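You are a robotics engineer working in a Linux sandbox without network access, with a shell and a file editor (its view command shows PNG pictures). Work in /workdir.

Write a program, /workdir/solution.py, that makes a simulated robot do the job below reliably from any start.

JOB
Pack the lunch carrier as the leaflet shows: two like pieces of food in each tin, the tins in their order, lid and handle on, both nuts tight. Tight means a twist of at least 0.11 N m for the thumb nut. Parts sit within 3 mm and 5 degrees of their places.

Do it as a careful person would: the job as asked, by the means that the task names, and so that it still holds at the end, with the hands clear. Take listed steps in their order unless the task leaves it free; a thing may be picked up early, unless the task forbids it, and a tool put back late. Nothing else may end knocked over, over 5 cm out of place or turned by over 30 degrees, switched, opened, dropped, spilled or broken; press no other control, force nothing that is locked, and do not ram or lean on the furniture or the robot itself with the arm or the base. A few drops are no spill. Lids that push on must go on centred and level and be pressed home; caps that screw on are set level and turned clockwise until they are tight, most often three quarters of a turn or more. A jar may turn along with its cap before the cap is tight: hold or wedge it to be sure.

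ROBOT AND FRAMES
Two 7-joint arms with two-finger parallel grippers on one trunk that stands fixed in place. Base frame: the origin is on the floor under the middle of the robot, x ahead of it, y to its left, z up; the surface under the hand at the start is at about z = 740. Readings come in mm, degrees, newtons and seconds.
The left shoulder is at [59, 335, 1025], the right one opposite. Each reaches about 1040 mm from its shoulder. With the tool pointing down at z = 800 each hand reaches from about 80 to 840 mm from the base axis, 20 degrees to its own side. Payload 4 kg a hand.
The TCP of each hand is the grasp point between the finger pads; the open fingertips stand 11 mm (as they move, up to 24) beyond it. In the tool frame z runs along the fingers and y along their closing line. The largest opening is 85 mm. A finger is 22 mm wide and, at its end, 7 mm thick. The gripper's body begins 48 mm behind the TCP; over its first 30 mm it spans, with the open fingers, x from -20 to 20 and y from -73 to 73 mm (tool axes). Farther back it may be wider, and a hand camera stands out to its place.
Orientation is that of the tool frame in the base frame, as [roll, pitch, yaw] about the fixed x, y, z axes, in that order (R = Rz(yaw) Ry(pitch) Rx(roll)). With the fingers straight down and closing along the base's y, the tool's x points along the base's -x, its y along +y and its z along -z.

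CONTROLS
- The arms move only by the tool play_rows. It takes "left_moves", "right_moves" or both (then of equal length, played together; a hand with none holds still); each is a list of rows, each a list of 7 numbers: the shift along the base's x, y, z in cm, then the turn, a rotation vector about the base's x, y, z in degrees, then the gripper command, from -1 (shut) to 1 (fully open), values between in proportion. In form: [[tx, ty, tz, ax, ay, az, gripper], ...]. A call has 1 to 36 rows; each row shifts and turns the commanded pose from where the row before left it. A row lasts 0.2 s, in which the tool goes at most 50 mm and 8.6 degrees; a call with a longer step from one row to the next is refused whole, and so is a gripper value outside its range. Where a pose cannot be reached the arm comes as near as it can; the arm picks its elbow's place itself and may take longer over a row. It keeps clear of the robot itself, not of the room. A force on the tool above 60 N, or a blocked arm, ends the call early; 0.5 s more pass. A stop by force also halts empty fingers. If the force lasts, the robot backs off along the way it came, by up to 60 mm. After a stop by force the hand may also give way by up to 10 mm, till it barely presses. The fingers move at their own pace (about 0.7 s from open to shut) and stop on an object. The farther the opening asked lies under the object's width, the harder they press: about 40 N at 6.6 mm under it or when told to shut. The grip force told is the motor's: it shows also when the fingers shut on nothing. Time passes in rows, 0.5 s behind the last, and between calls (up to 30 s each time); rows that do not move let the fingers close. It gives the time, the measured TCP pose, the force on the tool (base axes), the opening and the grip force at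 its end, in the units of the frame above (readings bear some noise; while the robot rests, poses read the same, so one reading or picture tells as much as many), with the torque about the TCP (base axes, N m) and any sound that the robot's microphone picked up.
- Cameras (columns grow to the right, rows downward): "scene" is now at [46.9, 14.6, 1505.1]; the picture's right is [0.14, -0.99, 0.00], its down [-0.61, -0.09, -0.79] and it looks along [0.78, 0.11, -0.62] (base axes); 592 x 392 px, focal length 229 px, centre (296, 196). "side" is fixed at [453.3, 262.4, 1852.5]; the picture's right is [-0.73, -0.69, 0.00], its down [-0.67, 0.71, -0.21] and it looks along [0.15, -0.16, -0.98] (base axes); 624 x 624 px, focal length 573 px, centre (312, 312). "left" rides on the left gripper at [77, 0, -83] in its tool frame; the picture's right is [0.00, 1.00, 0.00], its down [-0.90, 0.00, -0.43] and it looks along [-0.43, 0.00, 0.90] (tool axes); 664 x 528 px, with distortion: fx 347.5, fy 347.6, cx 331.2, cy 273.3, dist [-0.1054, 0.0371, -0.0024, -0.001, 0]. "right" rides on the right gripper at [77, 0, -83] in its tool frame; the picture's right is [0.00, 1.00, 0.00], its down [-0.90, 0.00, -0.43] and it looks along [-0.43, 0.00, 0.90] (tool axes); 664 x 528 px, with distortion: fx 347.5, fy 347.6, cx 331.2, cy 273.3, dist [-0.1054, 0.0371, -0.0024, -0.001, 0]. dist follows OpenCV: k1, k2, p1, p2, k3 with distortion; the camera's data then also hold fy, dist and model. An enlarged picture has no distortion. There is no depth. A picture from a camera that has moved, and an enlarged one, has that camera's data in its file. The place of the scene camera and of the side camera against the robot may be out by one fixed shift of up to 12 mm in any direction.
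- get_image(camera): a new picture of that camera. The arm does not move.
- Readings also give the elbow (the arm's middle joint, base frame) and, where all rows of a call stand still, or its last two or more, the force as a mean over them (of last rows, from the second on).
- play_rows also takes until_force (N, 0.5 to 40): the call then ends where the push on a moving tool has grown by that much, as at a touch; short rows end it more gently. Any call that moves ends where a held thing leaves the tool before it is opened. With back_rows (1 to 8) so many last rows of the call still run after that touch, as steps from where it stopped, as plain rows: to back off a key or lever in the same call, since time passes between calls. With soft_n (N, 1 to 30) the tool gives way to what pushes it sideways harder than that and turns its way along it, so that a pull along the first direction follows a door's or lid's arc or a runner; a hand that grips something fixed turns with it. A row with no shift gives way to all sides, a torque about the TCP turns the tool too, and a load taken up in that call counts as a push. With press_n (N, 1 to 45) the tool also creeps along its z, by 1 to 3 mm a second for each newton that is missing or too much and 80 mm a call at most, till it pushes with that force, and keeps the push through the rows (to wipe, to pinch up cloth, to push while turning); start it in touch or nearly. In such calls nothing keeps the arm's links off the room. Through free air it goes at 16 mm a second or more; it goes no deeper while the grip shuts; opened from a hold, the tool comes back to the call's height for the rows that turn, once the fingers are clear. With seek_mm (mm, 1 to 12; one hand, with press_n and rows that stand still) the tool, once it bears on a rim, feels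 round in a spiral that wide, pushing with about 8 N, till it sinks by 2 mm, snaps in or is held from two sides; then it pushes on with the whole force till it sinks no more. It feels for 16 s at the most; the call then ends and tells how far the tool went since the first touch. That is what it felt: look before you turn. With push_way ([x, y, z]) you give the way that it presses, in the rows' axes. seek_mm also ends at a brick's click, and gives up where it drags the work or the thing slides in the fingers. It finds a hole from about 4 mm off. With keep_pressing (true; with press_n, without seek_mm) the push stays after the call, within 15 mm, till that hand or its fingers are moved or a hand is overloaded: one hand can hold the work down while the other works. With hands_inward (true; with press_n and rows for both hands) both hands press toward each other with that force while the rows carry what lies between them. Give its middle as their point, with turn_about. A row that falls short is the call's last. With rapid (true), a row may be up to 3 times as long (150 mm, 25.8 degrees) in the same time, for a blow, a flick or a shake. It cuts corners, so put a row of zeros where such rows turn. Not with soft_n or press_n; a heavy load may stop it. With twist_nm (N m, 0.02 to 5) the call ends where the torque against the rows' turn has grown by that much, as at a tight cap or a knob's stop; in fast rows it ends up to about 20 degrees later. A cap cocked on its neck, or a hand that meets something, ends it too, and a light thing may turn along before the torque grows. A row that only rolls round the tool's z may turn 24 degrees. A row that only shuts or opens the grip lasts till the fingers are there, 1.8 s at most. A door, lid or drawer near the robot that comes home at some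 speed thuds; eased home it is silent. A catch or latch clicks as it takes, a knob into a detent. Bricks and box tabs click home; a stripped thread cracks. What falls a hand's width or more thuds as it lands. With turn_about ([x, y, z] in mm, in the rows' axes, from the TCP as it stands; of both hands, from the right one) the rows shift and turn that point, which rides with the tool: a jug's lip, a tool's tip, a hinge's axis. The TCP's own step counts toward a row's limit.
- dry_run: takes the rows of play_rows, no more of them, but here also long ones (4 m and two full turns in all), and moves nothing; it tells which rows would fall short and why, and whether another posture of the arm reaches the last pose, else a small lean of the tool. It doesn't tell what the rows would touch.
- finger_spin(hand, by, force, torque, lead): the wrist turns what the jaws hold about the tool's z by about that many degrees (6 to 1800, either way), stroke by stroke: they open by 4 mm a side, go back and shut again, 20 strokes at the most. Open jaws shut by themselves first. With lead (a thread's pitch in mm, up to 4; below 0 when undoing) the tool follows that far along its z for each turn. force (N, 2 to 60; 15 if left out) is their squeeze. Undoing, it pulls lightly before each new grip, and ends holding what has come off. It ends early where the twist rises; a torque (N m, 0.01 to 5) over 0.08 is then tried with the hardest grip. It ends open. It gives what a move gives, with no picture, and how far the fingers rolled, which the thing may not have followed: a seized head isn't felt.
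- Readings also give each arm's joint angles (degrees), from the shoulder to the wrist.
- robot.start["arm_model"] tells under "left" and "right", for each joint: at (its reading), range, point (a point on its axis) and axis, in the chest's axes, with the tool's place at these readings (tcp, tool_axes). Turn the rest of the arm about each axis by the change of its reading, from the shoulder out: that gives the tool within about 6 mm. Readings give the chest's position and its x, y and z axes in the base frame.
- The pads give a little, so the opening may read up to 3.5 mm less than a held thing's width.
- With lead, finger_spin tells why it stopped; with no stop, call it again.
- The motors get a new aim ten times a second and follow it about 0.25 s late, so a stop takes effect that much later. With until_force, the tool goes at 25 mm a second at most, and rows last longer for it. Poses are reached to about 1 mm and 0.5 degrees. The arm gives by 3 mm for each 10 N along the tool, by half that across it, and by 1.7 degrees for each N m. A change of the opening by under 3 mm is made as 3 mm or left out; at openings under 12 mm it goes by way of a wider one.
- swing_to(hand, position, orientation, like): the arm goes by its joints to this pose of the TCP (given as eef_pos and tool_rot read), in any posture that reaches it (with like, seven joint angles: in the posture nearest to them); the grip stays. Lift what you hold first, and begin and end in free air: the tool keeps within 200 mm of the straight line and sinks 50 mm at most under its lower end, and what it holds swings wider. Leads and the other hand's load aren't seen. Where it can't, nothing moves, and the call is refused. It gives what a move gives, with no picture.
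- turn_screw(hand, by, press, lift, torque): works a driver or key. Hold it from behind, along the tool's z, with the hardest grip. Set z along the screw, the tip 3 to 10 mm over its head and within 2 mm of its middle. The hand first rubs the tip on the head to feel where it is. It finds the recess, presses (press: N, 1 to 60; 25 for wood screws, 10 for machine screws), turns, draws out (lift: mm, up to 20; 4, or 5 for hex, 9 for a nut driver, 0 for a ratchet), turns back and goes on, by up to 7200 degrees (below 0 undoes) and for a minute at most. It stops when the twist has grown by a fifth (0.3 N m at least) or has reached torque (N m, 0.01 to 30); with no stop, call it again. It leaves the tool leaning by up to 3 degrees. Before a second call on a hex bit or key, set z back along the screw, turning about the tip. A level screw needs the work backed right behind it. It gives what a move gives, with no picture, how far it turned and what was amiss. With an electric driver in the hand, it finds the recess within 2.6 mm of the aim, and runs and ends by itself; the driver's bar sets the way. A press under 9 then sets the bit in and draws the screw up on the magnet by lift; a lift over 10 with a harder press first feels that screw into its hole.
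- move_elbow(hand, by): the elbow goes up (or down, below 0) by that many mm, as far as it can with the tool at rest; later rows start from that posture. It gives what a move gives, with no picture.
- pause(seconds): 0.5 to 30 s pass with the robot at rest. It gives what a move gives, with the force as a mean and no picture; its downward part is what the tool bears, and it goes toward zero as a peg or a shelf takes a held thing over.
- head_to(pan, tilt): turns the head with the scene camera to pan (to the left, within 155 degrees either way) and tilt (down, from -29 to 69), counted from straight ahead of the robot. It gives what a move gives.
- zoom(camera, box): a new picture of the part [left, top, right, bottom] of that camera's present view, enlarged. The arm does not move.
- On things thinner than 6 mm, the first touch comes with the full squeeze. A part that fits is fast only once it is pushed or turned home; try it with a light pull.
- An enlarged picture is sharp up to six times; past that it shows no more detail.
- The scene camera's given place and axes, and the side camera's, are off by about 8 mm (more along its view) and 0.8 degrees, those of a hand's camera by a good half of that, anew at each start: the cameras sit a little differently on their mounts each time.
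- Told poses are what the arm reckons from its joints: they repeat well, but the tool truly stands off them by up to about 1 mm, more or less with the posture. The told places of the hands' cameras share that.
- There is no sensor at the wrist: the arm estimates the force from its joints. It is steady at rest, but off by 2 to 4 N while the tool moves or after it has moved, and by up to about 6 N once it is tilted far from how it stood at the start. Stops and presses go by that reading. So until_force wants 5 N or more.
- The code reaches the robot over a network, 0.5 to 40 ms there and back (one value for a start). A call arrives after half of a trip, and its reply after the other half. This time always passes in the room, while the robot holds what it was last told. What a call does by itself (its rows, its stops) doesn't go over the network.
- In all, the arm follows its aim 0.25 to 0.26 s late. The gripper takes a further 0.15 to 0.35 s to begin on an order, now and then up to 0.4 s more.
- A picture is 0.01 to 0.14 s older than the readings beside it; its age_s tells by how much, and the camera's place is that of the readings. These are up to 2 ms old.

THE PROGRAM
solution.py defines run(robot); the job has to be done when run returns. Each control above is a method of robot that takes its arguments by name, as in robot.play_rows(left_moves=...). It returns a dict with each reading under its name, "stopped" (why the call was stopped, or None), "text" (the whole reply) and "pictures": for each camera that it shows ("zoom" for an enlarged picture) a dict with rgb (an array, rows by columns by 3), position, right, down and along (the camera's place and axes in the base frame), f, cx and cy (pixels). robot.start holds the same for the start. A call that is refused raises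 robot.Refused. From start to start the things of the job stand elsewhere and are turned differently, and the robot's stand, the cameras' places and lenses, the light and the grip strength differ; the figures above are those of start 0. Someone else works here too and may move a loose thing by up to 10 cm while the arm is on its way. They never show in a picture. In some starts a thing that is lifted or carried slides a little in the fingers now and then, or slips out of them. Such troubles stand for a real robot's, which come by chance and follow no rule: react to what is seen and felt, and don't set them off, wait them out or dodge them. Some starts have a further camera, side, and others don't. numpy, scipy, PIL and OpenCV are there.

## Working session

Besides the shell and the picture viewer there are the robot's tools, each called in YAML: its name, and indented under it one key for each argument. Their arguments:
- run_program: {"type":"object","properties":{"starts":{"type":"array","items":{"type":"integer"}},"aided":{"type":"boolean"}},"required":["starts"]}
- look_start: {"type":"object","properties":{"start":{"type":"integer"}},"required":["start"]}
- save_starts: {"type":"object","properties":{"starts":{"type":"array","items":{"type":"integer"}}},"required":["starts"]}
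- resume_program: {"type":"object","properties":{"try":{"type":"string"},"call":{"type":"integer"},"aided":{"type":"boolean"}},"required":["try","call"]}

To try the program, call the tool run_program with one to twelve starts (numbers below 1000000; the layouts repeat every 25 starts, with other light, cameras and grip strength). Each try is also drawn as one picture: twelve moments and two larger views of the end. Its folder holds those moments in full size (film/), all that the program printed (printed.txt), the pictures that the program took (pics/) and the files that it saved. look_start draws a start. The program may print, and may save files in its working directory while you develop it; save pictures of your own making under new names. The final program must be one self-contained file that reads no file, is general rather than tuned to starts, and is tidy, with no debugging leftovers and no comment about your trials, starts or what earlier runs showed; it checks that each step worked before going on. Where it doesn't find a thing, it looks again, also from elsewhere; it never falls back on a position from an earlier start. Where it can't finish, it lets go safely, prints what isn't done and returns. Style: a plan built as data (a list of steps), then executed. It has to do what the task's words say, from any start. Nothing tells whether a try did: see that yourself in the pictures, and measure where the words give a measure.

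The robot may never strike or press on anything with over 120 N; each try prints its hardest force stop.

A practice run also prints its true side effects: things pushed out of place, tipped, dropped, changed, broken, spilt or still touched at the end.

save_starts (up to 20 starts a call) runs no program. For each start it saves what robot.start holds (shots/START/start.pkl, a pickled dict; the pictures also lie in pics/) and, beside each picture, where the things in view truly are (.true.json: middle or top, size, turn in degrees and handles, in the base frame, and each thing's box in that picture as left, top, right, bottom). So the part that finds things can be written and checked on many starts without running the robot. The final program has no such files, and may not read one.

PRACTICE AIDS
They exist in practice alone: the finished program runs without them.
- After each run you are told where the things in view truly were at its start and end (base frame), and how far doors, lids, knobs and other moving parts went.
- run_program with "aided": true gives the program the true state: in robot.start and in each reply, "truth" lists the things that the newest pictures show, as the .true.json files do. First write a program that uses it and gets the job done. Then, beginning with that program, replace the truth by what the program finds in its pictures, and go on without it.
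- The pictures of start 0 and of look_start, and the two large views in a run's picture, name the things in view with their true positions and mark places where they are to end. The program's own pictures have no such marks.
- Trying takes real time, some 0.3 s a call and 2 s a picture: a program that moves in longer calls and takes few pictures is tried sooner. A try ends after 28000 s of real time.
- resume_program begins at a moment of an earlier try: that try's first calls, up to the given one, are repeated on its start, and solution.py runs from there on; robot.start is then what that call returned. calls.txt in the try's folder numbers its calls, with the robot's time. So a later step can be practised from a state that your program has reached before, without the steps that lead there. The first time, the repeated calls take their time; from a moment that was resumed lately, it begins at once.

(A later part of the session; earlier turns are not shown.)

```bash
cd /workdir && grep -n -B9 'not sit' runs/023_start6/log.txt | cut -c1-200; echo; grep -n -B4 -A7 '^!! .*held thing' runs/023_start4/log.txt | cut -c1-200; sed -n '/#108 /,/#116 /p' runs/023_start2/log.txt | cut -c1-200
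```

```text
161-     look <lambd v1 q0.69 [578.2 192.4 793.1] y169.8 t0.2 d[-0.  -0.  -0.7][ 0.  0. -0.] | err [-0.8  0.5 -1.9] yaw 13.8 ttilt 0
162-     aim shape v2 q0.74 [606.6 187.3 739.9] y79.9 t0.0 d[ 0.3  0.1 -0.2][ 0.  -0.  -0.1] | err [-0.4 -0.7 -0.1] yaw -0.1 ttilt 0
163-     aim shape v2 q0.74 [606.6 187.2 739.9] y79.9 t0.0 d[-0. -0. -0.][ 0. -0.  0.] | err [-0.4 -0.8 -0.1] yaw -0.1 ttilt 0
164-  #114 l 218.3 n11 [578.3 192.1 777.4] [-179.9    0.1  -10. ] [ 1.1 -3.2  0.3] Tz 0.14 g 38.4 1.4 j7 -9.9 {'until_force': 6} 
165-  #115 l 219.6 n2 [578.2 192.1 777.2] [-179.9    0.1  -10. ] [ 0.8 -3.3  0.8] Tz 0.12 g 49.9 0.0 j7 -9.9  
166-  #116 l 220.7 n3 [578.3 191.5 822.5] [-179.9    0.   -10. ] [ 0.9 -1.4 -1.7] Tz -0.05 g 49.9 0.0 j7 -9.5  
167-  #118 l 223.2 n10 [587.6 190.6 961.6] [-179.9    0.1  -10. ] [-0.5 -2.3 -0.3] Tz 0.02 g 49.9 0.0 j7 -8.0  
168-     inspect <lambd v2 q0.68 [580.6 193.1 750.9] y169.8 t0.0 d[ 0.8  0.3 -0. ][ 0. -0.  0.] | err [ 1.6  1.1 -0.1] yaw 13.8 ttilt 0
169-     inspect shape v2 q0.75 [606.6 187.1 740. ] y79.9 t0.0 d[-0.1 -0.   0.1][ 0. -0. -0.] | err [-0.4 -0.9  0. ] yaw -0.1 ttilt 0
170:!! pack the vine leaf: the vine leaf does not sit right
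--
232-     look <lambd v1 q0.44 [577.5 192.3 793.3] y169.9 t0.1 d[-0.   0.  -0.7][-0.  0.  0.] | err [0.5 0.3 0.8] yaw 12.9 ttilt 0
233-     aim shape v2 q0.75 [606.5 187.4 740.1] y79.9 t0.0 d[ 0.2  0.4 -0. ][ 0. -0. -0.] | err [-0.5 -0.6  0.1] yaw -0.1 ttilt 0
234-     aim shape v2 q0.75 [606.5 187.4 740.1] y79.9 t0.0 d[-0. -0.  0.][ 0. -0.  0.] | err [-0.5 -0.6  0.1] yaw -0.1 ttilt 0
235-  #156 l 279.6 n11 [578.  192.7 774.6] [-179.9    0.5  -10.1] [ 0.7 -2.4  0.7] Tz 0.14 g 38.4 0.4 j7 -9.8 {'until_force': 6} 
236-  #157 l 280.9 n2 [578.  192.7 774.6] [-179.9    0.5  -10.1] [ 0.5 -2.3  1.2] Tz 0.14 g 50.4 0.1 j7 -9.8  
237-  #158 l 282.1 n3 [577.8 192.5 819.5] [-179.9    0.3  -10.1] [-0.1 -2.2 -1.6] Tz 0.04 g 50.4 0.1 j7 -9.4  
238-  #160 l 284.6 n10 [589.2 189.9 961.4] [-179.9    0.3  -10.1] [-1.9 -3.1 -1.2] Tz -0.02 g 50.4 0.0 j7 -7.9  
239-     inspect <lambd v2 q0.65 [579.9 194.1 751.1] y169.9 t0.0 d[ 0.  -0.2  0. ][ 0. -0.  0.] | err [2.9 1.1 0.1] yaw 12.9 ttilt 0
240-     inspect shape v2 q0.76 [606.6 187.2 740.1] y79.9 t0.0 d[-0.1 -0.1  0. ][ 0.  -0.  -0.1] | err [-0.4 -0.8  0.1] yaw -0.1 ttilt 0
241:!! pack the vine leaf: the vine leaf does not sit right

112-  #85 l 167.7 n25 [590.8  50.5 763.7] [-179.9   -0.3   30.1] [-0.6  2.6  3.5] Tz 0.05 g 56.1 0.1 j7 -69.3 {'until_force': 5} ["stopped in row 24 (left hand): the force on the tool changed by as mu
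113-  #86 l 168.7 n2 [590.1  50.  766.1] [-179.8    0.2   30.1] [0.2 1.5 2.1] Tz 0.12 g 56.1 0.2 j7 -69.0  
114-  #87 l 170.9 n2 [590.3  50.1 766.5] [179.7   0.3  30.1] [0.3 1.3 1.6] Tz 0.09 g 39.7 1.3 j7 -68.8  
115-  #88 l 172.1 n4 [590.3  50.  791.4] [-180.     0.3   29.6] [-1.5  1.1  1.1] Tz -0.06 g 38.8 0.0 j7 -68.0  ['stopped in row 4 (left hand): the held thing left the tool; the commanded pose is now t
116:!! pack the vine leaf: the left arm stopped in row 4 (left hand): the held thing left the tool; the commanded pose is now the measured one
117-  #89 l 173.8 n6 [590.2  50.2 929.4] [-180.     0.3   29.6] [-0.6  1.9  1.5] Tz 0.1 g 38.8 0.1 j7 -65.1  
118-     look <lambd v1 q0.15 [590.3  50.3 903.6] y-150.6 t0.2 d[-0.   0.  -0.7][-0. -0.  0.] | err [  0.3   0.3 159.1] yaw 5.4 ttilt 0
119-     look <lambd v1 q0.19 [590.3  50.3 899.2] y-150.6 t0.2 d[ 0.   0.  -0.1][ 0.  0. -0.] | err [  0.3   0.3 154.7] yaw 5.4 ttilt 0
120-  #91 l 175.4 n5 [ 590.2   49.9 1029.6] [-180.     0.3   29.5] [0.2 0.1 2. ] Tz 0.06 g 38.8 0.0 j7 -63.8  
121-  #92 l 180.5 n0 [ 429.4  480.1 1020.2] [179.8  -0.1   0.1] [-0.7  0.8  3.3] Tz -0.05 g 38.8 0.1 j7 21.9  
122-== pack the vine leaf #92 t180.5 cpu18
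123-  #93 l 183.8 n14 [ 551.4  135.3 1020. ] [-179.8  -15.   -21.6] [0.1 1.2 0.4] Tz 0.09 g 38.8 0.1 j7 -6.2  
--
138-  #104 l 202.8 n4 [591.7  49.9 791.4] [-179.8   -0.1   29.7] [-0.4  1.4  1. ] Tz 0.15 g 39.1 1.0 j7 -58.1  
139-     look <lambd v1 q0.74 [591.4  49.7 767.2] y-150.1 t0.1 d[0.  0.  0.9][-0. -0.  0.] | err [ 0.4  0.7 -1.8] yaw 5.9 ttilt 0
140-     look <lambd v1 q0.77 [591.4  49.7 768.2] y-150.1 t0.1 d[-0.   0.  -0.1][-0. -0.  0.] | err [ 0.4  0.7 -0.8] yaw 5.9 ttilt 0
141-  #106 l 204.1 n15 [591.5  50.2 859.5] [-179.7    0.    29.7] [0.2 1.8 0.8] Tz 0.1 g 38.4 0.0 j7 -57.9  ['stopped in row 3 (left hand): the held thing left the tool; the commanded pose is now the 
142:!! pack the vine leaf: the left arm stopped in row 3 (left hand): the held thing left the tool; the commanded pose is now the measured one
143-  #107 l 205.5 n4 [591.4  50.3 928.3] [-179.8    0.    29.7] [-0.8 -0.7  2.6] Tz 0.02 g 38.4 0.1 j7 -57.7  
144-     look <lambd v1 q0.16 [591.1  50.1 902.4] y-150.2 t0.1 d[-0.   0.  -0.8][-0. -0.  0.] | err [ -1.9   2.1 157.9] yaw 12.8 ttilt 0
145-     look <lambd v1 q0.16 [591.1  50.1 897.9] y-150.2 t0.1 d[-0.   0.  -0.3][-0.  0.  0.] | err [ -2.    2.1 153.4] yaw 12.8 ttilt 0
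146-  #109 l 207.1 n5 [ 591.3   50.1 1029.6] [-179.8    0.    29.6] [ 0.5 -1.6  1.3] Tz 0.13 g 38.4 0.1 j7 -57.3  
147-  #110 l 211.8 n0 [ 429.7  480.4 1019.9] [-180.    -0.2   -0.2] [-0.4  0.9 -0.3] Tz 0.05 g 38.4 0.0 j7 22.4  
148-== pack the vine leaf #110 t211.8 cpu19
149-  #111 l 215.2 n14 [ 552.4  135.1 1020.2] [179.7 -14.9 -21.2] [1.5 1.5 1.6] Tz 0.07 g 38.4 0.0 j7 -5.6  
  #108 l 198.7 n25 [ 507.3 -238.1  764.5] [-180.    -5.9  -44.9] [-0.5  0.2 -1.8] Tz 0.27 g 56.4 0.1 j7 -19.0 {'until_force': 5} ["stopped in row 25 (left hand): the force on the tool changed by as mu
  #109 l 199.6 n2 [ 506.2 -238.2  766.5] [-180.    -6.   -44.9] [ 1.   0.6 -3.1] Tz 0.23 g 56.4 0.1 j7 -19.2  
  #110 l 201.4 n2 [ 506.6 -238.1  767.9] [-180.    -6.   -45.3] [ 2.2  1.4 -0.4] Tz 0.08 g 34.8 12.2 j7 -18.7  
  #111 l 202.6 n2 [ 506.2 -238.1  767.1] [-180.    -6.   -45.4] [ 1.   1.2 -2. ] Tz 0.15 g 56.4 0.1 j7 -18.7  
  #112 l 204.6 n2 [ 506.2 -238.2  767.5] [-180.    -6.   -45.4] [ 1.2  0.4 -1.7] Tz 0.15 g 39.3 11.0 j7 -18.7  
  #113 l 205.9 n4 [ 506.6 -237.7  792.2] [-180.    -6.   -45.4] [ 1.   1.9 -3.5] Tz 0.18 g 38.7 1.4 j7 -18.1  
     look <lambd v1 q0.70 [ 508.3 -239.4  766. ] y135.1 t0.1 d[-0.   0.  -0.3][ 0. -0.  0.] | err [-0.7  0.6 -2. ] yaw -22.9 ttilt 0
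     look <lambd v1 q0.70 [ 508.3 -239.4  766. ] y135.1 t0.1 d[-0.   0.  -0.3][ 0. -0.  0.] | err [-0.7  0.6 -2. ] yaw -22.9 ttilt 0
  #115 l 210.0 n17 [633.3  81.6 930.9] [-178.9   -1.4  -22.3] [ 1.2 -1.  -0.6] Tz 0.11 g 38.7 1.7 j7 -14.9  
     look <lambd v1 q0.74 [633.9  81.9 905.1] y158.2 t4.7 d[-0.   0.   0.2][-0. -0.  0.] | err [-1.4  0.4 -2. ] yaw -22.8 ttilt 5
     look <lambd v1 q0.74 [633.9  81.9 905. ] y158.2 t4.7 d[-0.   0.   0.1][-0. -0.  0.] | err [-1.4  0.4 -2. ] yaw -22.8 ttilt 5
     follow shape v1 q0.66 [607.2  92.6 740.5] y67.9 t0.0 d[-0.1 -0.3  0.5][ 0.  -0.  -0.1] | err [-0.8  0.6  0.5] yaw -0.1 ttilt 0
     follow nut_sh v1 q0.95 [595.1 265.4 740. ] y-180.0 t0.0 d[-0.1 -0.   0. ][-0. -0. -0.] | err [-0.9  0.4  0. ] yaw 23.0 ttilt 0
     follow nut_sh v1 q0.96 [624.7 340.  740. ] y-179.8 t0.0 d[-0.1 -0.   0. ][-0. -0. -0.] | err [-0.3  1.   0. ] yaw -36.8 ttilt 0
     follow <lambd v1 q0.92 [540.5 -93.5 744. ] y0.0 t0.0 d[-1.2 -0.3  0. ][-0.  0. -0.] | err [-0.5  0.5  0.5] yaw -78.0 ttilt 0
  #117 l 212.4 n9 [633.1  82.2 821.6] [-179.2   -0.9  -22.3] [-2.4  0.6 -2.2] Tz 0.16 g 38.7 1.7 j7 -18.0  
     look <lambd v1 q0.65 [633.4  82.5 795.3] y158.2 t5.1 d[-0.   0.  -0.3][-0. -0.  0.] | err [-0.8 -0.  -1.8] yaw -22.8 ttilt 5
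     look <lambd v1 q0.65 [633.4  82.5 795.3] y158.2 t5.1 d[-0.   0.  -0.3][-0. -0.  0.] | err [-0.8 -0.  -1.8] yaw -22.8 ttilt 5
     aim shape v2 q0.67 [607.3  92.7 740.3] y67.9 t0.0 d[ 0.1 -0.  -0.2][ 0.  -0.  -0.1] | err [-0.7  0.7  0.3] yaw -0.1 ttilt 0
     aim shape v2 q0.67 [607.3  92.7 740.3] y67.8 t0.0 d[ 0. -0. -0.][ 0. -0. -0.] | err [-0.7  0.7  0.3] yaw -0.2 ttilt 0
  #119 l 215.4 n11 [633.   81.5 780.7] [-179.2   -1.   -22.3] [ 2.  -2.  -1.6] Tz 0.22 g 38.7 2.4 j7 -18.8 {'until_force': 6} 
  #120 l 216.7 n2 [632.9  81.5 780.8] [-178.9   -1.4  -22.3] [-0.2  0.3 -1.3] Tz 0.19 g 50.4 0.1 j7 -19.3  
  #121 l 217.8 n3 [633.1  82.  825.7] [-178.9   -1.4  -22.3] [-0.6  1.7 -2.2] Tz 0.26 g 50.4 0.0 j7 -17.9  
  #123 l 220.3 n10 [635.8  75.7 961.4] [-178.9   -1.4  -22.3] [-2.2  0.6 -2. ] Tz 0.17 g 50.4 0.1 j7 -14.2  
     inspect <lambd v2 q0.67 [633.9  81.4 751.3] y158.2 t0.0 d[ 0.8  0.2 -0. ][ 0. -0. -0.] | err [-0.1  0.4 -0.2] yaw -25.8 ttilt 0
     inspect shape v2 q0.72 [607.2  92.7 740.4] y67.8 t0.0 d[-0.   0.1  0. ][ 0. -0. -0.] | err [-0.8  0.7  0.4] yaw -0.2 ttilt 0
== pack the red tin #124 t220.3 cpu19
  #125 l 221.7 n2 [ 635.9   75.9 1000.6] [-178.9   -1.4  -22.3] [ 0.1 -0.5 -1.2] Tz 0.19 g 50.4 0.0 j7 -12.6  
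  #126 l 226.2 n18 [ 693.1  520.6 1000.2] [179.7   0.2  68.4] [ 1.2  0.6 -0.8] Tz 0.25 g 30.3 0.0 j7 -54.1  
     follow tin_sh v1 q0.89 [740.3 512.1 739.8] y68.8 t0.0 d[-0.3  0.6  0.3][-0.   0.   0.1] | err [-0.7  0.1 -0.2] yaw -0.2 ttilt 0
     follow nut_sh v1 q0.96 [624.8 338.7 740. ] y-179.8 t0.0 d[-0.1 -0.2  0. ][ 0. -0. -0.] | err [-0.2 -0.3  0. ] yaw -36.8 ttilt 0
  #128 l 229.0 n11 [685.5 533.2 821. ] [-179.6    0.    68.8] [-1.4  0.5 -3. ] Tz 0.07 g 30.3 0.0 j7 -56.8  
     approach tin_sh v1 q0.93 [740.5 512.4 739.9] y68.8 t0.0 d[ 0.3 -0.   0.1][ 0. -0.  0.] | err [-0.5  0.4 -0.1] yaw -0.2 ttilt 0
     approach tin_sh v2 q0.90 [740.4 512.3 740. ] y68.8 t0.0 d[-0.1  0.1  0.1][ 0.  0. -0.] | err [-0.6  0.3  0. ] yaw -0.2 ttilt 0
  #130 l 232.1 n12 [686.  533.3 776.3] [180.   -0.2  68.8] [-0.8  1.5 -1.7] Tz 0.22 g 30.3 0.2 j7 -57.2 {'until_force': 7} 
  #131 l 233.6 n2 [686.  533.4 776.3] [-180.    -0.2   68.9] [-0.6  1.8 -1.8] Tz 0.27 g 4.5 22.3 j7 -57.2  
  #132 l 234.9 n4 [685.6 533.8 801.5] [179.9   0.2  68.9] [ 2.   0.9 -2.9] Tz 0.08 g 4.5 22.7 j7 -57.6  
     look tin_sh v1 q0.83 [739.7 512.7 765.3] y68.5 t0.4 d[0.1 0.3 0. ][ 0.3  0.  -0.3] | err [-0.2  0.8  1.3] yaw 0.5 ttilt 0
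     look tin_sh v1 q0.83 [739.7 512.7 765.3] y68.5 t0.4 d[0.1 0.3 0. ][ 0.3  0.  -0.3] | err [-0.2  0.8  1.3] yaw 0.5 ttilt 0
  #134 l 242.3 n34 [525.5 145.2 940.4] [ 179.6   -0.5 -111.9] [ 0.3  2.2 -2.7] Tz 0.15 g 4.5 22.6 j7 60.3  
     look tin_sh v1 q0.82 [471.2 166.7 904.3] y-112.2 t0.4 d[ 0.1  0.2 -0.2][ 0.3 -0.  -0.3] | err [ 0.3 -0.2  0.3] yaw -0.2 ttilt 0
     look tin_sh v1 q0.82 [471.2 166.7 904.3] y-112.2 t0.4 d[ 0.1  0.2 -0.2][ 0.3 -0.  -0.3] | err [ 0.3 -0.2  0.3] yaw -0.2 ttilt 0
     follow shape v1 q0.77 [607.5  93.  739.9] y67.5 t0.0 d[ 0.4 -0.2 -0.5][ 0.  -0.  -0.3] | err [-0.5  1.  -0.1] yaw -0.5 ttilt 0
  #136 l 244.8 n9 [661.8  71.5 901.5] [-180.    -0.1 -111.9] [ 1.2  0.7 -4.8] Tz 0.21 g 4.5 22.3 j7 70.5  
     look tin_sh v1 q0.88 [607.8  93.1 865.1] y-112.2 t0.2 d[ 0.1  0.2 -0.2][ 0.3 -0.  -0.3] | err [-0.3  0.2  0.6] yaw -0.2 ttilt 0
     look tin_sh v1 q0.88 [607.8  93.1 865.1] y-112.2 t0.2 d[ 0.1  0.2 -0.2][ 0.3 -0.  -0.3] | err [-0.3  0.2  0.6] yaw -0.2 ttilt 0
     aim shape v2 q0.75 [607.5  92.9 739.9] y67.7 t0.0 d[-0.1  0.   0. ][ 0.  -0.   0.2] | err [-0.5  0.9 -0.1] yaw -0.3 ttilt 0
     aim rods_s v2 q0.73 [608.3  92.3 739.9] y67.9 t0.0 d[-0.2 -1.   0. ][ 0.  -0.   0.2] | err [ 0.3  0.3 -0.1] yaw -0.1 ttilt 0
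  #138 l 247.6 n10 [662.2  70.2 884.4] [ 179.5    0.  -111.9] [-1.3  0.4 -2. ] Tz 0.2 g 4.5 22.5 j7 70.2 {'until_force': 6} 
     look tin_sh v1 q0.84 [608.   92.  848.4] y-112.2 t0.3 d[ 0.1  0.2 -0.2][ 0.3 -0.  -0.2] | err [ 0.  -0.1  0.9] yaw -0.2 ttilt 0
     look tin_sh v1 q0.84 [608.   92.  848.4] y-112.2 t0.3 d[ 0.1  0.2 -0.2][ 0.3 -0.  -0.2] | err [ 0.  -0.1  0.9] yaw -0.2 ttilt 0
  #140 l 250.8 n13 [662.9  70.4 823.4] [ 179.7    0.  -111.8] [1.2 0.5 0.6] Tz 0.05 g 4.5 22.1 j7 68.2 {'until_force': 8} 
     look tin_sh v1 q0.76 [608.6  92.1 787.3] y-112.1 t0.1 d[ 0.2  0.1 -0.1][ 0.2 -0.3 -0.2] | err [-0.3  0.1  0.3] yaw -0.1 ttilt 0
     look tin_sh v1 q0.76 [608.6  92.1 787.3] y-112.1 t0.1 d[ 0.2  0.1 -0.1][ 0.2 -0.3 -0.2] | err [-0.3  0.1  0.3] yaw -0.1 ttilt 0
  #142 l 252.2 n2 [662.6  70.5 820.7] [ 179.3   -0.3 -111.8] [ 2.8  0.4 -2.6] Tz 0.18 g 20.1 0.1 j7 68.6  
  #143 l 253.3 n3 [662.4  70.8 865.5] [ 179.3   -0.3 -111.8] [ 1.4  1.3 -1.2] Tz 0.09 g 20.1 0.0 j7 70.2  
  #145 l 255.9 n10 [610.4  92.6 961.6] [ 179.3   -0.3 -111.8] [ 1.7  2.3 -1.9] Tz 0.09 g 20.1 0.0 j7 66.8  
     inspect tin_sh v2 q0.86 [608.6  92.5 787. ] y-112.3 t0.0 d[-0.4 -0.2  0.1][ 0.   0.  -0.2] | err [-0.4  0.5  0. ] yaw -0.3 ttilt 0
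     inspect tin_sh v2 q0.86 [608.7  92.5 787.1] y-112.3 t0.2 d[-0.1  0.1  0. ][0.1 0.1 0. ] | err [-0.3  0.5  0.1] yaw -0.3 ttilt 0
     inspect shape v2 q0.79 [608.6  92.4 740.1] y67.7 t0.0 d[ 0.2 -0.3  0.2][-0.  -0.  -0.2] | err [0.6 0.4 0.1] yaw -0.3 ttilt 0
== pack the kibbeh #146 t255.9 cpu20
  #147 l 257.3 n2 [ 610.8   91.8 1000. ] [ 179.3   -0.3 -111.8] [-0.4  0.2 -1.2] Tz 0.16 g 20.1 0.0 j7 68.9  
  #148 l 261.2 n14 [ 554.8 -108.3  999.8] [-180.     0.2  -45.1] [ 0.1  1.8 -2.2] Tz 0.12 g 56.1 0.1 j7 -4.2  
     follow <lambd v1 q0.98 [540.4 -93.2 744. ] y0.0 t0.0 d[-0.1  0.4 -0. ][-0. -0.  0.] | err [-0.6  0.8  0.5] yaw -78.0 ttilt 0
     follow <lambd v1 q0.98 [ 592.8 -181.3  744. ] y0.0 t0.0 d[ 0.1 -0.1  0. ][-0.  0. -0.] | err [-0.2  0.7  0.5] yaw -58.0 ttilt 0
     follow <lambd v1 q0.91 [ 524.5 -166.3  744. ] y0.0 t0.0 d[ 0.1 -0.1 -0. ][-0.  0. -0.] | err [-0.5  0.7 -0. ] yaw 62.0 ttilt 0
     follow <lambd v1 q0.90 [ 577.1 -254.3  744. ] y0.0 t0.0 d[-0. -0. -0.][-0. -0. -0.] | err [ 0.1  0.7 -0. ] yaw 82.0 ttilt 0
  #150 l 264.0 n11 [541.1 -92.7 814.5] [-179.9    0.   -45.1] [-1.5  1.8 -1.2] Tz 0.17 g 56.1 0.0 j7 -14.9  
     approach <lambd v1 q0.85 [541.  -93.6 744. ] y135.0 t0.0 d[ 0.8 -0.2  0. ][ 0. -0. -0.] | err [0.  0.4 0.5] yaw 57.0 ttilt 0
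     approach <lambd v2 q0.89 [540.7 -93.3 744. ] y135.0 t0.0 d[ 0.5  0.1 -0. ][-0. -0. -0.] | err [-0.3  0.7  0.5] yaw 57.0 ttilt 0
  #152 l 269.2 n25 [541.4 -93.3 763.8] [-179.9    0.   -45.1] [ 0.2 -0.9  1.2] Tz 0.17 g 56.1 0.2 j7 -16.4 {'until_force': 5} ["stopped in row 23 (left hand): the force on the tool changed by as much 
  #153 l 270.1 n2 [540.1 -93.6 766.1] [-179.9    0.   -44.6] [ 0.1  0.1 -1.8] Tz 0.18 g 56.1 0.0 j7 -17.0  
  #154 l 271.6 n2 [540.1 -93.6 766. ] [-179.9    0.   -44.6] [-0.1 -0.3 -1.5] Tz 0.2 g 42.0 1.8 j7 -17.0  
  #155 l 272.9 n4 [539.9 -92.9 791.1] [-179.9    0.   -44.6] [-1.7 -0.1 -2.6] Tz 0.11 g 42.0 2.0 j7 -16.3  
     look <lambd v1 q0.72 [540. -93. 768.] y135.1 t0.0 d[0.  0.  1.4][-0. -0.  0.] | err [ 0.  -0.  -0.5] yaw 57.1 ttilt 0
     look <lambd v1 q0.74 [540.  -93.  768.7] y135.1 t0.1 d[-0.  -0.   0.1][ 0. -0. -0.] | err [ 0.  -0.   0.2] yaw 57.1 ttilt 0
  #157 l 276.4 n14 [581.3 103.8 927.5] [-179.8    0.   -22. ] [-0.9  1.8  0.2] Tz 0.22 g 42.0 1.7 j7 -20.6  
     look <lambd v1 q0.88 [581.5 103.8 904.6] y157.6 t0.1 d[0.  0.  1.6][-0. -0.  0.] | err [-0.5 -0.3 -0.9] yaw 57.6 ttilt 0
     look <lambd v1 q0.87 [581.5 103.8 905. ] y157.6 t0.1 d[-0. -0. -0.][ 0. -0. -0.] | err [-0.5 -0.3 -0.5] yaw 57.6 ttilt 0
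< truncated lines 127-814 >
...e shape v2 q0.69 [608.   93.3 739.9] y68.7 t0.0 d[ 0.2 -0.4  0.2][0.  0.  0.3] | err [ 0.   0.3 -0.1] yaw 1.7 ttilt 0
  #643 l 906.9 n2 [578.9  24.1 903.5] [-179.7    0.4  107.5] [-0.7  0.7 -1.9] Tz 0.23 g 33.3 0.1 j7 -104.4  
  #644 l 908.4 n2 [579.1  24.2 903.5] [-179.7    0.3  107.5] [-0.8  0.9 -2.1] Tz 0.22 g 24.9 18.5 j7 -104.4  
  #645 l 912.3 n17 [579.1  24.1 903.1] [179.8  -0.1  27.1] [-1.2  0.8  1.5] Tz 0.32 g 24.9 18.4 j7 -27.8 {'twist_nm': 0.2} 
  #646 l 913.4 n2 [578.8  24.5 901.7] [179.8  -0.1  27.1] [-0.3  0.  -3. ] Tz 0.28 g 32.7 0.1 j7 -27.6  
     gauge nut_sh v1 q0.76 [579.4  24.3 875.5] y67.6 t0.0 d[ 0.1 -0.3  0.3][ 0.  0. -0.] | err [0.4 0.3 0.5] yaw -13.4 ttilt 0
     gauge shape v1 q0.69 [607.9  93.2 739.8] y68.5 t0.0 d[-0.2  0.4 -0.1][-0.  -0.  -0.1] | err [-0.1  0.2 -0.2] yaw 1.5 ttilt 0
  #648 l 915.5 n6 [579.   24.5 902.7] [-179.9    0.1  107.6] [ 0.4  1.6 -2.9] Tz 0.23 g 32.7 0.2 j7 -103.7  
     gauge nut_sh v2 q0.77 [578.8  24.  874.9] y67.6 t0.0 d[-0.5  0.4 -0.6][-0.  0. -0.] | err [-0.2 -0.  -0.1] yaw -13.4 ttilt 0
     gauge shape v2 q0.71 [607.9  93.1 739.9] y68.7 t0.0 d[ 0.4 -0.4  0.2][0.  0.  0.1] | err [-0.1  0.1 -0.1] yaw 1.7 ttilt 0
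  #650 l 917.1 n2 [579.   24.1 903.1] [-179.9    0.1  107.5] [-2.6  1.1 -2.7] Tz 0.27 g 23.1 17.8 j7 -103.8  
  #651 l 923.0 n17 [579.2  24.  903. ] [-179.9    0.1   30. ] [0.7 0.  0.9] Tz 0.09 g 23.1 17.9 j7 -29.6 {'twist_nm': 0.2} ['stopped in row 17 (left hand): the torque grew by the amount asked; the com
  #652 l 924.3 n2 [579.2  24.  902.9] [-179.9    0.1   30.1] [0.5 0.2 0. ] Tz 0.2 g 33.6 0.1 j7 -29.7  
     gauge nut_sh v1 q0.78 [579.4  24.1 875.2] y67.6 t0.0 d[ 0.3 -0.5  0.4][ 0.  0. -0.] | err [0.4 0.1 0.2] yaw 59.6 ttilt 0
     gauge shape v1 q0.62 [607.9  92.8 739.9] y69.0 t0.0 d[-0.6  0.4 -0.1][-0.  -0.   0.3] | err [-0.1 -0.2 -0.1] yaw 2.0 ttilt 0
  #654 l 926.4 n5 [579.   24.1 903.2] [179.7   0.  107.4] [-1.2  1.3 -5.5] Tz 0.3 g 33.6 0.1 j7 -103.4  
     gauge nut_sh v2 q0.81 [579.   23.9 874.8] y67.6 t0.0 d[-0.3  0.3 -0.5][ 0.  0. -0.] | err [ 0.  -0.1 -0.2] yaw 59.6 ttilt 0
     gauge shape v2 q0.66 [607.8  92.6 739.9] y69.2 t0.0 d[ 0.1 -0.3  0.1][0.  0.  0.2] | err [-0.2 -0.4 -0.1] yaw 2.2 ttilt 0
  #656 l 927.4 n2 [579.3  24.2 902.3] [-179.7   -0.1  107.3] [-1.4  0.7 -3.6] Tz 0.24 g 33.6 0.1 j7 -103.5  
  #657 l 928.7 n2 [579.   24.2 902.3] [-179.7   -0.1  107.4] [-0.6  0.8 -3.3] Tz 0.25 g 24.9 18.6 j7 -103.6  
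  #658 l 931.9 n17 [579.3  23.9 902.3] [-179.9    0.2   68. ] [ 0.2  1.2 -2.5] Tz 0.07 g 23.1 15.9 j7 -65.7 {'twist_nm': 0.2} ['stopped in row 10 (left hand): the torque grew by the amount asked; the 
  #659 l 932.9 n9 [579.3  24.  902.3] [-179.9    0.2   64.7] [-0.6 -0.1 -1. ] Tz 0.12 g 23.1 15.9 j7 -62.8 {'twist_nm': 0.2} ['stopped in row 3 (left hand): the torque grew by the amount asked; the co
  #660 l 933.8 n8 [579.4  24.1 902.3] [-179.9    0.2   62.5] [ 2.   1.3 -1.2] Tz 0.22 g 23.1 15.9 j7 -60.8 {'twist_nm': 0.2} ['stopped in row 2 (left hand): the torque grew by the amount asked; the co
  #661 l 935.3 n2 [579.4  24.1 902.3] [-179.9    0.2   62.5] [ 1.9  1.  -1.2] Tz 0.33 g 32.7 0.0 j7 -60.8  
  #662 l 936.5 n3 [579.1  24.  902.8] [-179.9   -0.1   27.5] [-1.   1.6 -3.4] Tz 0.22 g 32.7 0.1 j7 -35.5  
     gauge nut_sh v1 q0.75 [579.5  24.  875.1] y67.6 t0.0 d[ 0.3 -0.4  0.3][ 0.  0. -0.] | err [0.5 0.  0.1] yaw 72.6 ttilt 0
     gauge shape v1 q0.65 [608.2  92.7 740.1] y68.9 t0.0 d[-0.   0.   0.2][ 0.   0.  -0.3] | err [ 0.2 -0.3  0.1] yaw 1.9 ttilt 0
  #664 l 938.6 n5 [579.3  23.8 902.5] [179.7  -0.1 107.4] [-1.6 -1.1 -2.5] Tz 0.22 g 32.7 0.1 j7 -106.0  
     gauge nut_sh v2 q0.77 [579.3  24.  874.8] y67.6 t0.0 d[-0.1  0.2 -0.3][ 0.  0. -0.] | err [ 0.3 -0.  -0.2] yaw 72.6 ttilt 0
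     gauge shape v2 q0.68 [608.2  92.6 740.2] y68.9 t0.0 d[-0.  -0.2  0.1][ 0. -0. -0.] | err [ 0.2 -0.4  0.2] yaw 1.9 ttilt 0
== tighten the first nut #665 t938.6 cpu37
  #666 l 940.2 n5 [579.4  24.5 999.4] [179.7  -0.1 107.3] [ 0.2 -0.3 -4.5] Tz 0.24 g 32.4 0.0 j7 -111.3  
  #667 l 947.9 n36 [ 613.3   95.5 1020.1] [-179.8    0.3 -143.8] [-0.8 -1.3 -2.1] Tz 0.22 g 32.7 0.1 j7 131.2  
  #668 l 949.2 n4 [ 614.4   97.6 1021. ] [-179.8    0.3 -150.8] [-0.9  0.1 -2.2] Tz 0.13 g 32.4 0.1 j7 137.8  
     follow shape v1 q0.79 [608.1  92.9 740.3] y68.2 t0.0 d[0.3 0.2 0.1][ 0.  -0.  -0.7] | err [ 0.1 -0.1  0.3] yaw 1.2 ttilt 0
  #670 l 951.6 n9 [635.5 163.2 933.6] [ 180.    -0.1 -152. ] [-1.8  1.4 -2.5] Tz 0.28 g 32.4 0.1 j7 147.6  
     gauge nut_sh v1 q0.80 [636.8 162.4 876.3] y68.3 t0.0 d[-0.1 -1.   0.3][-0. -0. -0.] | err [-0.2  0.4  0.3] yaw -26.7 ttilt 0
     gauge shape v1 q0.80 [608.1  92.6 740.9] y67.9 t0.0 d[-0.2  1.   0.6][-0.  -0.  -0.3] | err [ 0.1 -0.4  0.9] yaw 0.9 ttilt 0
  #672 l 953.6 n5 [636.9 161.9 933.6] [-180.    -0.1  -72.1] [ 0.7 -0.2 -2.3] Tz 0.31 g 32.4 0.1 j7 82.3  
     gauge nut_sh v2 q0.85 [637.1 162.5 876. ] y68.3 t0.0 d[ 0.2 -0.2 -0.3][ 0. -0. -0.] | err [ 0.1  0.5 -0. ] yaw -26.7 ttilt 0
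     gauge shape v2 q0.76 [608.3  92.7 740.5] y67.8 t0.0 d[ 0.   0.1 -0.4][ 0.   0.  -0.1] | err [ 0.3 -0.3  0.5] yaw 0.8 ttilt 0
  #674 l 955.8 n8 [636.8 162.4 903.2] [179.9   0.  -72.7] [ 0.7  0.7 -2.2] Tz 0.24 g 32.4 0.0 j7 84.0 {'until_force': 7} 
  #675 l 957.3 n2 [636.9 162.4 903.3] [179.9   0.  -72.6] [ 0.4  0.5 -1.9] Tz 0.27 g 24.3 18.5 j7 84.0  
  #676 l 962.2 n16 [636.8 162.4 903.1] [-179.8    0.  -152.4] [ 1.8  0.  -2.6] Tz 0.31 g 24.3 18.2 j7 157.2 {'twist_nm': 0.2} 
  #677 l 964.3 n2 [636.6 162.5 903.8] [-179.8    0.  -152.4] [ 1.3  0.1 -1.5] Tz 0.21 g 33.6 0.0 j7 157.1  
     gauge nut_sh v1 q0.73 [636.5 162.4 876.2] y68.3 t0.0 d[-0.3  0.5  0.2][-0. -0. -0.] | err [-0.5  0.4  0.2] yaw 54.3 ttilt 0
     gauge shape v1 q0.82 [607.8  92.7 740.4] y67.5 t0.0 d[ 0.1 -0.1 -0. ][-0.   0.  -0.3] | err [-0.2 -0.3  0.4] yaw 0.5 ttilt 0
  #679 l 966.3 n6 [636.1 162.3 903.2] [179.9   0.1 -72.2] [ 1.2  0.6 -1.4] Tz 0.22 g 33.6 0.0 j7 86.9  
     gauge nut_sh v2 q0.83 [636.7 162.4 876. ] y68.3 t0.0 d[ 0.2 -0.2 -0.3][ 0. -0. -0.] | err [-0.3  0.4 -0. ] yaw 54.3 ttilt 0
     gauge shape v2 q0.79 [607.9  92.7 740.3] y67.4 t0.0 d[-0.1  0.1 -0.1][ 0.  0. -0.] | err [-0.1 -0.3  0.3] yaw 0.4 ttilt 0
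  #681 l 967.9 n2 [637.  162.6 904.2] [179.8   0.1 -72.3] [ 0.4  0.9 -0.6] Tz 0.26 g 24.9 18.5 j7 86.8  
  #682 l 971.8 n17 [637.2 162.5 903.9] [-179.9    0.2 -152.8] [ 1.5 -0.2  2.1] Tz 0.31 g 24.9 19.0 j7 162.3 {'twist_nm': 0.2} 
  #683 l 973.4 n2 [637.2 162.5 903.8] [-179.9    0.2 -152.8] [ 2.1 -0.1 -2.5] Tz 0.27 g 33.3 0.0 j7 162.2  
     gauge nut_sh v1 q0.70 [636.7 162.2 876.2] y68.3 t0.0 d[-0.2 -0.1  0.3][-0. -0. -0.] | err [-0.3  0.2  0.2] yaw -45.7 ttilt 0
     gauge shape v1 q0.81 [608.1  92.6 740.5] y67.4 t0.0 d[ 0.2 -0.2  0.2][-0.   0.  -0.1] | err [ 0.1 -0.4  0.5] yaw 0.4 ttilt 0
  #685 l 975.5 n6 [636.1 162.  902. ] [-179.9   -0.1  -72.2] [ 0.8  0.6 -1. ] Tz 0.25 g 33.3 0.1 j7 87.6  
     gauge nut_sh v2 q0.81 [637.  162.4 876. ] y68.3 t0.0 d[ 0.3 -0.2 -0.3][ 0. -0. -0.] | err [-0.   0.4 -0. ] yaw -45.7 ttilt 0
     gauge shape v2 q0.78 [608.2  92.6 740.4] y67.4 t0.0 d[-0.2  0.1 -0.2][ 0.  0. -0.] | err [ 0.2 -0.4  0.4] yaw 0.4 ttilt 0
  #687 l 976.5 n2 [637.6 162.6 903.5] [-179.9   -0.1  -72.3] [-0.1  1.1 -1. ] Tz 0.16 g 33.3 0.0 j7 87.6  
  #688 l 978.0 n2 [637.1 162.5 903.5] [-180.    -0.1  -72.3] [ 0.9  1.6 -1.5] Tz 0.2 g 24.9 19.2 j7 87.6  
  #689 l 983.5 n17 [637.1 162.4 903.3] [ 179.8    0.1 -152.2] [-0.4  0.7 -1.2] Tz 0.25 g 24.9 18.9 j7 161.8 {'twist_nm': 0.2} 
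  #690 l 984.8 n2 [637.1 162.4 903.3] [ 179.8    0.  -152.7] [-0.5  0.5 -1.8] Tz 0.24 g 32.7 0.0 j7 162.3  
     gauge nut_sh v1 q0.74 [636.7 162.3 876.1] y68.3 t0.0 d[-0.2  0.2  0.1][-0. -0. -0.] | err [-0.3  0.3  1.1] yaw 34.3 ttilt 0
     gauge shape v1 q0.82 [608.2  92.8 740.5] y67.2 t0.0 d[ 0.3 -0.2  0.1][-0.   0.  -0.2] | err [ 0.2 -0.2  0.5] yaw 0.2 ttilt 0
  #692 l 987.0 n6 [637.1 163.  903.4] [-179.9    0.   -71.8] [ 0.   1.4 -1.1] Tz 0.17 g 32.7 0.1 j7 87.8  
     gauge nut_sh v2 q0.83 [637.2 162.5 875.6] y68.3 t0.0 d[ 0.3 -0.3 -0.5][ 0. -0. -0.] | err [0.2 0.5 0.6] yaw 34.3 ttilt 0
     gauge shape v2 q0.73 [608.2  92.8 740.5] y67.1 t0.0 d[-0.3  0.3 -0. ][-0.   0.  -0.1] | err [ 0.2 -0.2  0.5] yaw 0.1 ttilt 0
  #694 l 988.6 n2 [636.9 163.  903.9] [-179.9    0.   -71.8] [-0.7  1.6 -2. ] Tz 0.2 g 24.0 18.5 j7 87.9  
  #695 l 994.1 n17 [637.  162.8 903.6] [-179.9    0.3 -152.9] [ 0.8 -0.3 -3.4] Tz 0.26 g 23.1 16.4 j7 163.6 {'twist_nm': 0.2} 
  #696 l 995.4 n2 [637.1 162.9 902.3] [ 180.    -0.2 -152.9] [-1.7  0.2 -2.4] Tz 0.21 g 33.6 0.0 j7 163.5  
     gauge nut_sh v1 q0.72 [636.4 162.5 875.8] y68.3 t0.0 d[-0.3  0.7  0.2][-0. -0. -0.] | err [-0.6 -0.5  0.8] yaw -66.7 ttilt 0
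     gauge shape v1 q0.80 [608.   92.9 740.4] y67.2 t0.0 d[ 0.3 -0.5 -0. ][0.  0.  0.2] | err [-0.  -0.1  0.4] yaw 0.2 ttilt 0
  #698 l 997.5 n6 [636.  162.1 903.5] [179.9   0.2 -72.1] [ 0.   2.6 -3. ] Tz 0.27 g 33.6 0.1 j7 88.4  
     gauge nut_sh v2 q0.83 [636.8 162.7 875.3] y68.3 t0.0 d[ 0.3 -0.3 -0.5][ 0. -0. -0.] | err [-0.2 -0.3  0.3] yaw -55.7 ttilt 0
     gauge shape v2 q0.77 [608.1  92.9 740.1] y67.2 t0.0 d[-0.3  0.2 -0.3][ 0.   0.  -0.1] | err [ 0.1 -0.1  0.1] yaw 0.2 ttilt 0
  #700 l 998.5 n2 [636.5 163.3 902.1] [179.9   0.1 -72.2] [-1.5  0.6 -3.4] Tz 0.28 g 33.6 0.2 j7 88.6  
  #701 l 1000.0 n2 [636.5 163.3 902.2] [179.9   0.1 -72.3] [-1.3  0.8 -3.4] Tz 0.22 g 24.3 19.7 j7 88.6  
  #702 l 1005.2 n17 [636.7 162.4 902. ] [-179.9    0.  -152.5] [-0.3 -0.7 -1.5] Tz 0.26 g 23.1 16.7 j7 164.4 {'twist_nm': 0.2} 
  #703 l 1006.5 n2 [636.7 162.4 902. ] [-179.9    0.  -152.5] [-0.3 -0.3 -1.4] Tz 0.22 g 32.4 0.0 j7 164.4  
     gauge nut_sh v1 q0.71 [636.3 162.2 875.4] y68.3 t0.0 d[-0.6  0.3  0.1][-0. -0. -0.] | err [-0.7 -0.8  0.4] yaw 18.3 ttilt 0
     gauge shape v1 q0.80 [607.9  92.6 740.2] y67.2 t0.0 d[ 0.3 -0.1  0.1][-0.   0.   0.1] | err [-0.1 -0.4  0.2] yaw 0.2 ttilt 0
  #705 l 1008.6 n6 [636.3 162.8 903.3] [-180.     0.1  -72.2] [ 1.1 -0.4 -1.6] Tz 0.25 g 32.4 0.1 j7 89.1  
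     gauge nut_sh v2 q0.82 [636.7 162.4 875. ] y68.3 t0.0 d[ 0.4 -0.3 -0.4][ 0. -0. -0.] | err [-0.3 -0.6  0. ] yaw 18.3 ttilt 0
     gauge shape v2 q0.76 [608.1  92.8 739.8] y67.1 t0.0 d[-0.2  0.1 -0.4][ 0.   0.  -0.1] | err [ 0.1 -0.2 -0.2] yaw 0.1 ttilt 0
  #707 l 1009.6 n2 [636.7 161.8 902.4] [-180.     0.1  -72.3] [ 0.6 -0.3 -2. ] Tz 0.31 g 32.4 0.1 j7 89.1  
  #708 l 1011.1 n2 [636.8 162.6 902.4] [-180.     0.1  -72.2] [-0.3  1.9 -2.9] Tz 0.27 g 24.0 18.8 j7 89.0  
  #709 l 1015.0 n17 [636.9 162.6 902.3] [ 180.    -0.1 -115.3] [ 0.2 -0.5 -3.5] Tz 0.27 g 24.0 17.8 j7 130.0 {'twist_nm': 0.2} ['stopped in row 10 (left hand): the torque grew by the amount asked; the
  #710 l 1016.0 n8 [637.  162.6 902.3] [-179.9   -0.1 -120.6] [ 0.3 -0.8 -1.8] Tz 0.32 g 24.0 18.9 j7 134.7 {'twist_nm': 0.2} ['stopped in row 3 (left hand): the torque grew by the amount asked; the c
  #711 l 1017.0 n7 [637.2 162.9 902.3] [-180.     0.  -123.3] [ 1.7 -1.2 -3.6] Tz 0.28 g 24.3 19.0 j7 137.0 {'twist_nm': 0.2} ['stopped in row 2 (left hand): the torque grew by the amount asked; the c
  #712 l 1018.3 n2 [637.1 162.9 902.3] [-180.     0.  -123.3] [ 1.3 -0.8 -3.6] Tz 0.3 g 33.6 0.0 j7 137.0  
  #713 l 1019.4 n3 [637.2 162.1 902.7] [-179.9   -0.1 -152.5] [ 0.6  2.3 -2.3] Tz 0.25 g 33.6 0.0 j7 157.8  
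     gauge nut_sh v1 q0.71 [636.5 162.2 875.4] y68.3 t0.0 d[-0.3  0.1  0.3][-0. -0. -0.] | err [-0.5  0.2  0.4] yaw 68.3 ttilt 0
     gauge shape v1 q0.82 [608.1  92.8 740.3] y67.2 t0.0 d[ 0.3 -0.1  0.5][0.  0.  0.1] | err [ 0.1 -0.2  0.3] yaw 0.2 ttilt 0
  #715 l 1021.5 n6 [636.3 162.1 902.3] [179.9   0.  -72. ] [-0.1  0.6 -2.9] Tz 0.26 g 33.6 0.1 j7 85.6  
     gauge nut_sh v2 q0.81 [636.8 162.4 875. ] y68.3 t0.0 d[ 0.3 -0.3 -0.4][ 0. -0. -0.] | err [-0.2  0.4  0. ] yaw 68.3 ttilt 0
     gauge shape v2 q0.74 [608.1  92.7 740.2] y67.1 t0.0 d[-0.3  0.2 -0.1][ 0.   0.  -0.1] | err [ 0.1 -0.3  0.2] yaw 0.1 ttilt 0
== try the second nut again #716 t1021.5 cpu38
  #717 l 1023.1 n5 [ 636.3  162.3 1000.3] [180.    0.  -72.1] [-0.3 -2.2 -3.8] Tz 0.26 g 33.6 0.0 j7 80.4  
  #718 l 1027.2 n18 [ 599.9   89.8 1019.6] [-180.     0.2   25.3] [ 0.8  0.5 -2.5] Tz 0.23 g 33.6 0.0 j7 -20.2  
     follow shape v1 q0.78 [607.8  93.4 739.6] y66.9 t0.0 d[-1.   0.6 -0.6][ 0.   0.  -0.2] | err [-0.2  0.4 -0.4] yaw -0.1 ttilt 0
  #720 l 1029.7 n9 [576.3  25.9 931.8] [179.9  -0.2  25.2] [ 0.5  1.6 -2.4] Tz 0.28 g 33.6 0.0 j7 -22.1  
     gauge nut_sh v1 q0.83 [578.4  24.3 874.6] y65.6 t0.0 d[-0.6 -2.4  0.4][ 0.  0. -0.] | err [-0.6  0.3 -0.4] yaw 46.6 ttilt 0
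     gauge shape v1 q0.71 [608.   93.3 739.2] y68.1 t0.0 d[ 0.6 -0.5 -0.4][ 0.   0.  -0.8] | err [ 0.   0.3 -0.8] yaw 1.1 ttilt 0
  #722 l 1031.9 n6 [578.4  24.2 932.3] [179.9  -0.2 106.7] [ 1.1  1.8 -1.4] Tz 0.17 g 33.6 0.1 j7 -101.9  
     gauge nut_sh v2 q0.84 [578.7  24.4 875.1] y65.6 t0.0 d[ 0.2 -0.2  0.6][-0.  0. -0.] | err [-0.3  0.4  0.1] yaw 46.6 ttilt 0
     gauge shape v2 q0.68 [608.4  93.3 739.7] y67.7 t0.0 d[-0.  -0.1  0.5][ 0.   0.  -0.4] | err [ 0.4  0.3 -0.3] yaw 0.7 ttilt 0
  #724 l 1034.1 n8 [578.2  24.1 902.7] [-180.     0.3  106.6] [-1.1  0.  -3.4] Tz 0.29 g 33.6 0.0 j7 -100.2 {'until_force': 7} 
  #725 l 1035.4 n2 [578.6  24.2 902.7] [-180.     0.4  106.6] [-1.   1.  -3.5] Tz 0.29 g 24.9 19.5 j7 -100.2  
  #726 l 1037.3 n16 [578.5  24.1 902.6] [-179.9    0.3   78.4] [ 0.2 -0.9 -3.1] Tz 0.21 g 24.0 17.0 j7 -72.6 {'twist_nm': 0.2} ['stopped in row 7 (left hand): the torque grew by the amount asked; the 
  #727 l 1038.2 n11 [578.6  24.6 902.5] [-179.9    0.3   75.7] [ 0.8  0.2 -0.7] Tz 0.24 g 24.3 18.2 j7 -70.0 {'twist_nm': 0.2} ['stopped in row 3 (left hand): the torque grew by the amount asked; the 
  #728 l 1039.1 n10 [578.6  24.5 902.5] [-179.9    0.4   74.2] [ 0.5  1.2 -1.3] Tz 0.2 g 24.3 18.6 j7 -68.6 {'twist_nm': 0.2} ['stopped in row 2 (left hand): the torque grew by the amount asked; the c
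  #729 l 1040.6 n2 [578.6  24.5 902.5] [180.    0.4  74.2] [ 0.8  1.  -1.3] Tz 0.2 g 33.6 0.0 j7 -68.6  
  #730 l 1042.0 n4 [578.5  24.  902.6] [-180.    -0.3   26.5] [ 0.2 -0.3 -2.8] Tz 0.16 g 33.6 0.1 j7 -30.7  
     gauge nut_sh v1 q0.75 [579.   24.6 875.2] y65.6 t0.0 d[ 0.3 -0.2  0.1][ 0.  0. -0.] | err [-0.   0.6  0.2] yaw 46.6 ttilt 0
     gauge shape v1 q0.72 [608.5  93.7 739.4] y68.0 t0.0 d[ 0.1  0.3 -0.3][-0.   0.   0.3] | err [ 0.5  0.7 -0.6] yaw 1.0 ttilt 0
  #732 l 1044.1 n6 [578.9  25.1 902.8] [-180.     0.1  107.1] [-0.1  1.6 -2.9] Tz 0.2 g 33.6 0.1 j7 -104.3  
     gauge nut_sh v2 q0.79 [578.7  24.4 875. ] y65.6 t0.0 d[-0.2  0.2 -0.2][-0.  0. -0.] | err [-0.3  0.4  0. ] yaw 46.6 ttilt 0
     gauge shape v2 q0.70 [608.5  93.3 739.8] y68.1 t0.0 d[-0.2 -0.4  0.4][ 0.  -0.   0.1] | err [ 0.5  0.3 -0.2] yaw 1.1 ttilt 0
== take the hands away #733 t1044.1 cpu39
  #734 l 1049.3 n23 [ 430.8  480.1 1019.5] [-179.9    0.2   -0.2] [ 1.6  0.3 -1.9] Tz 0.17 g 33.6 0.0 j7 40.3  
!! The lunch carrier is packed.
== end #734 t1049.3 cpu39
```

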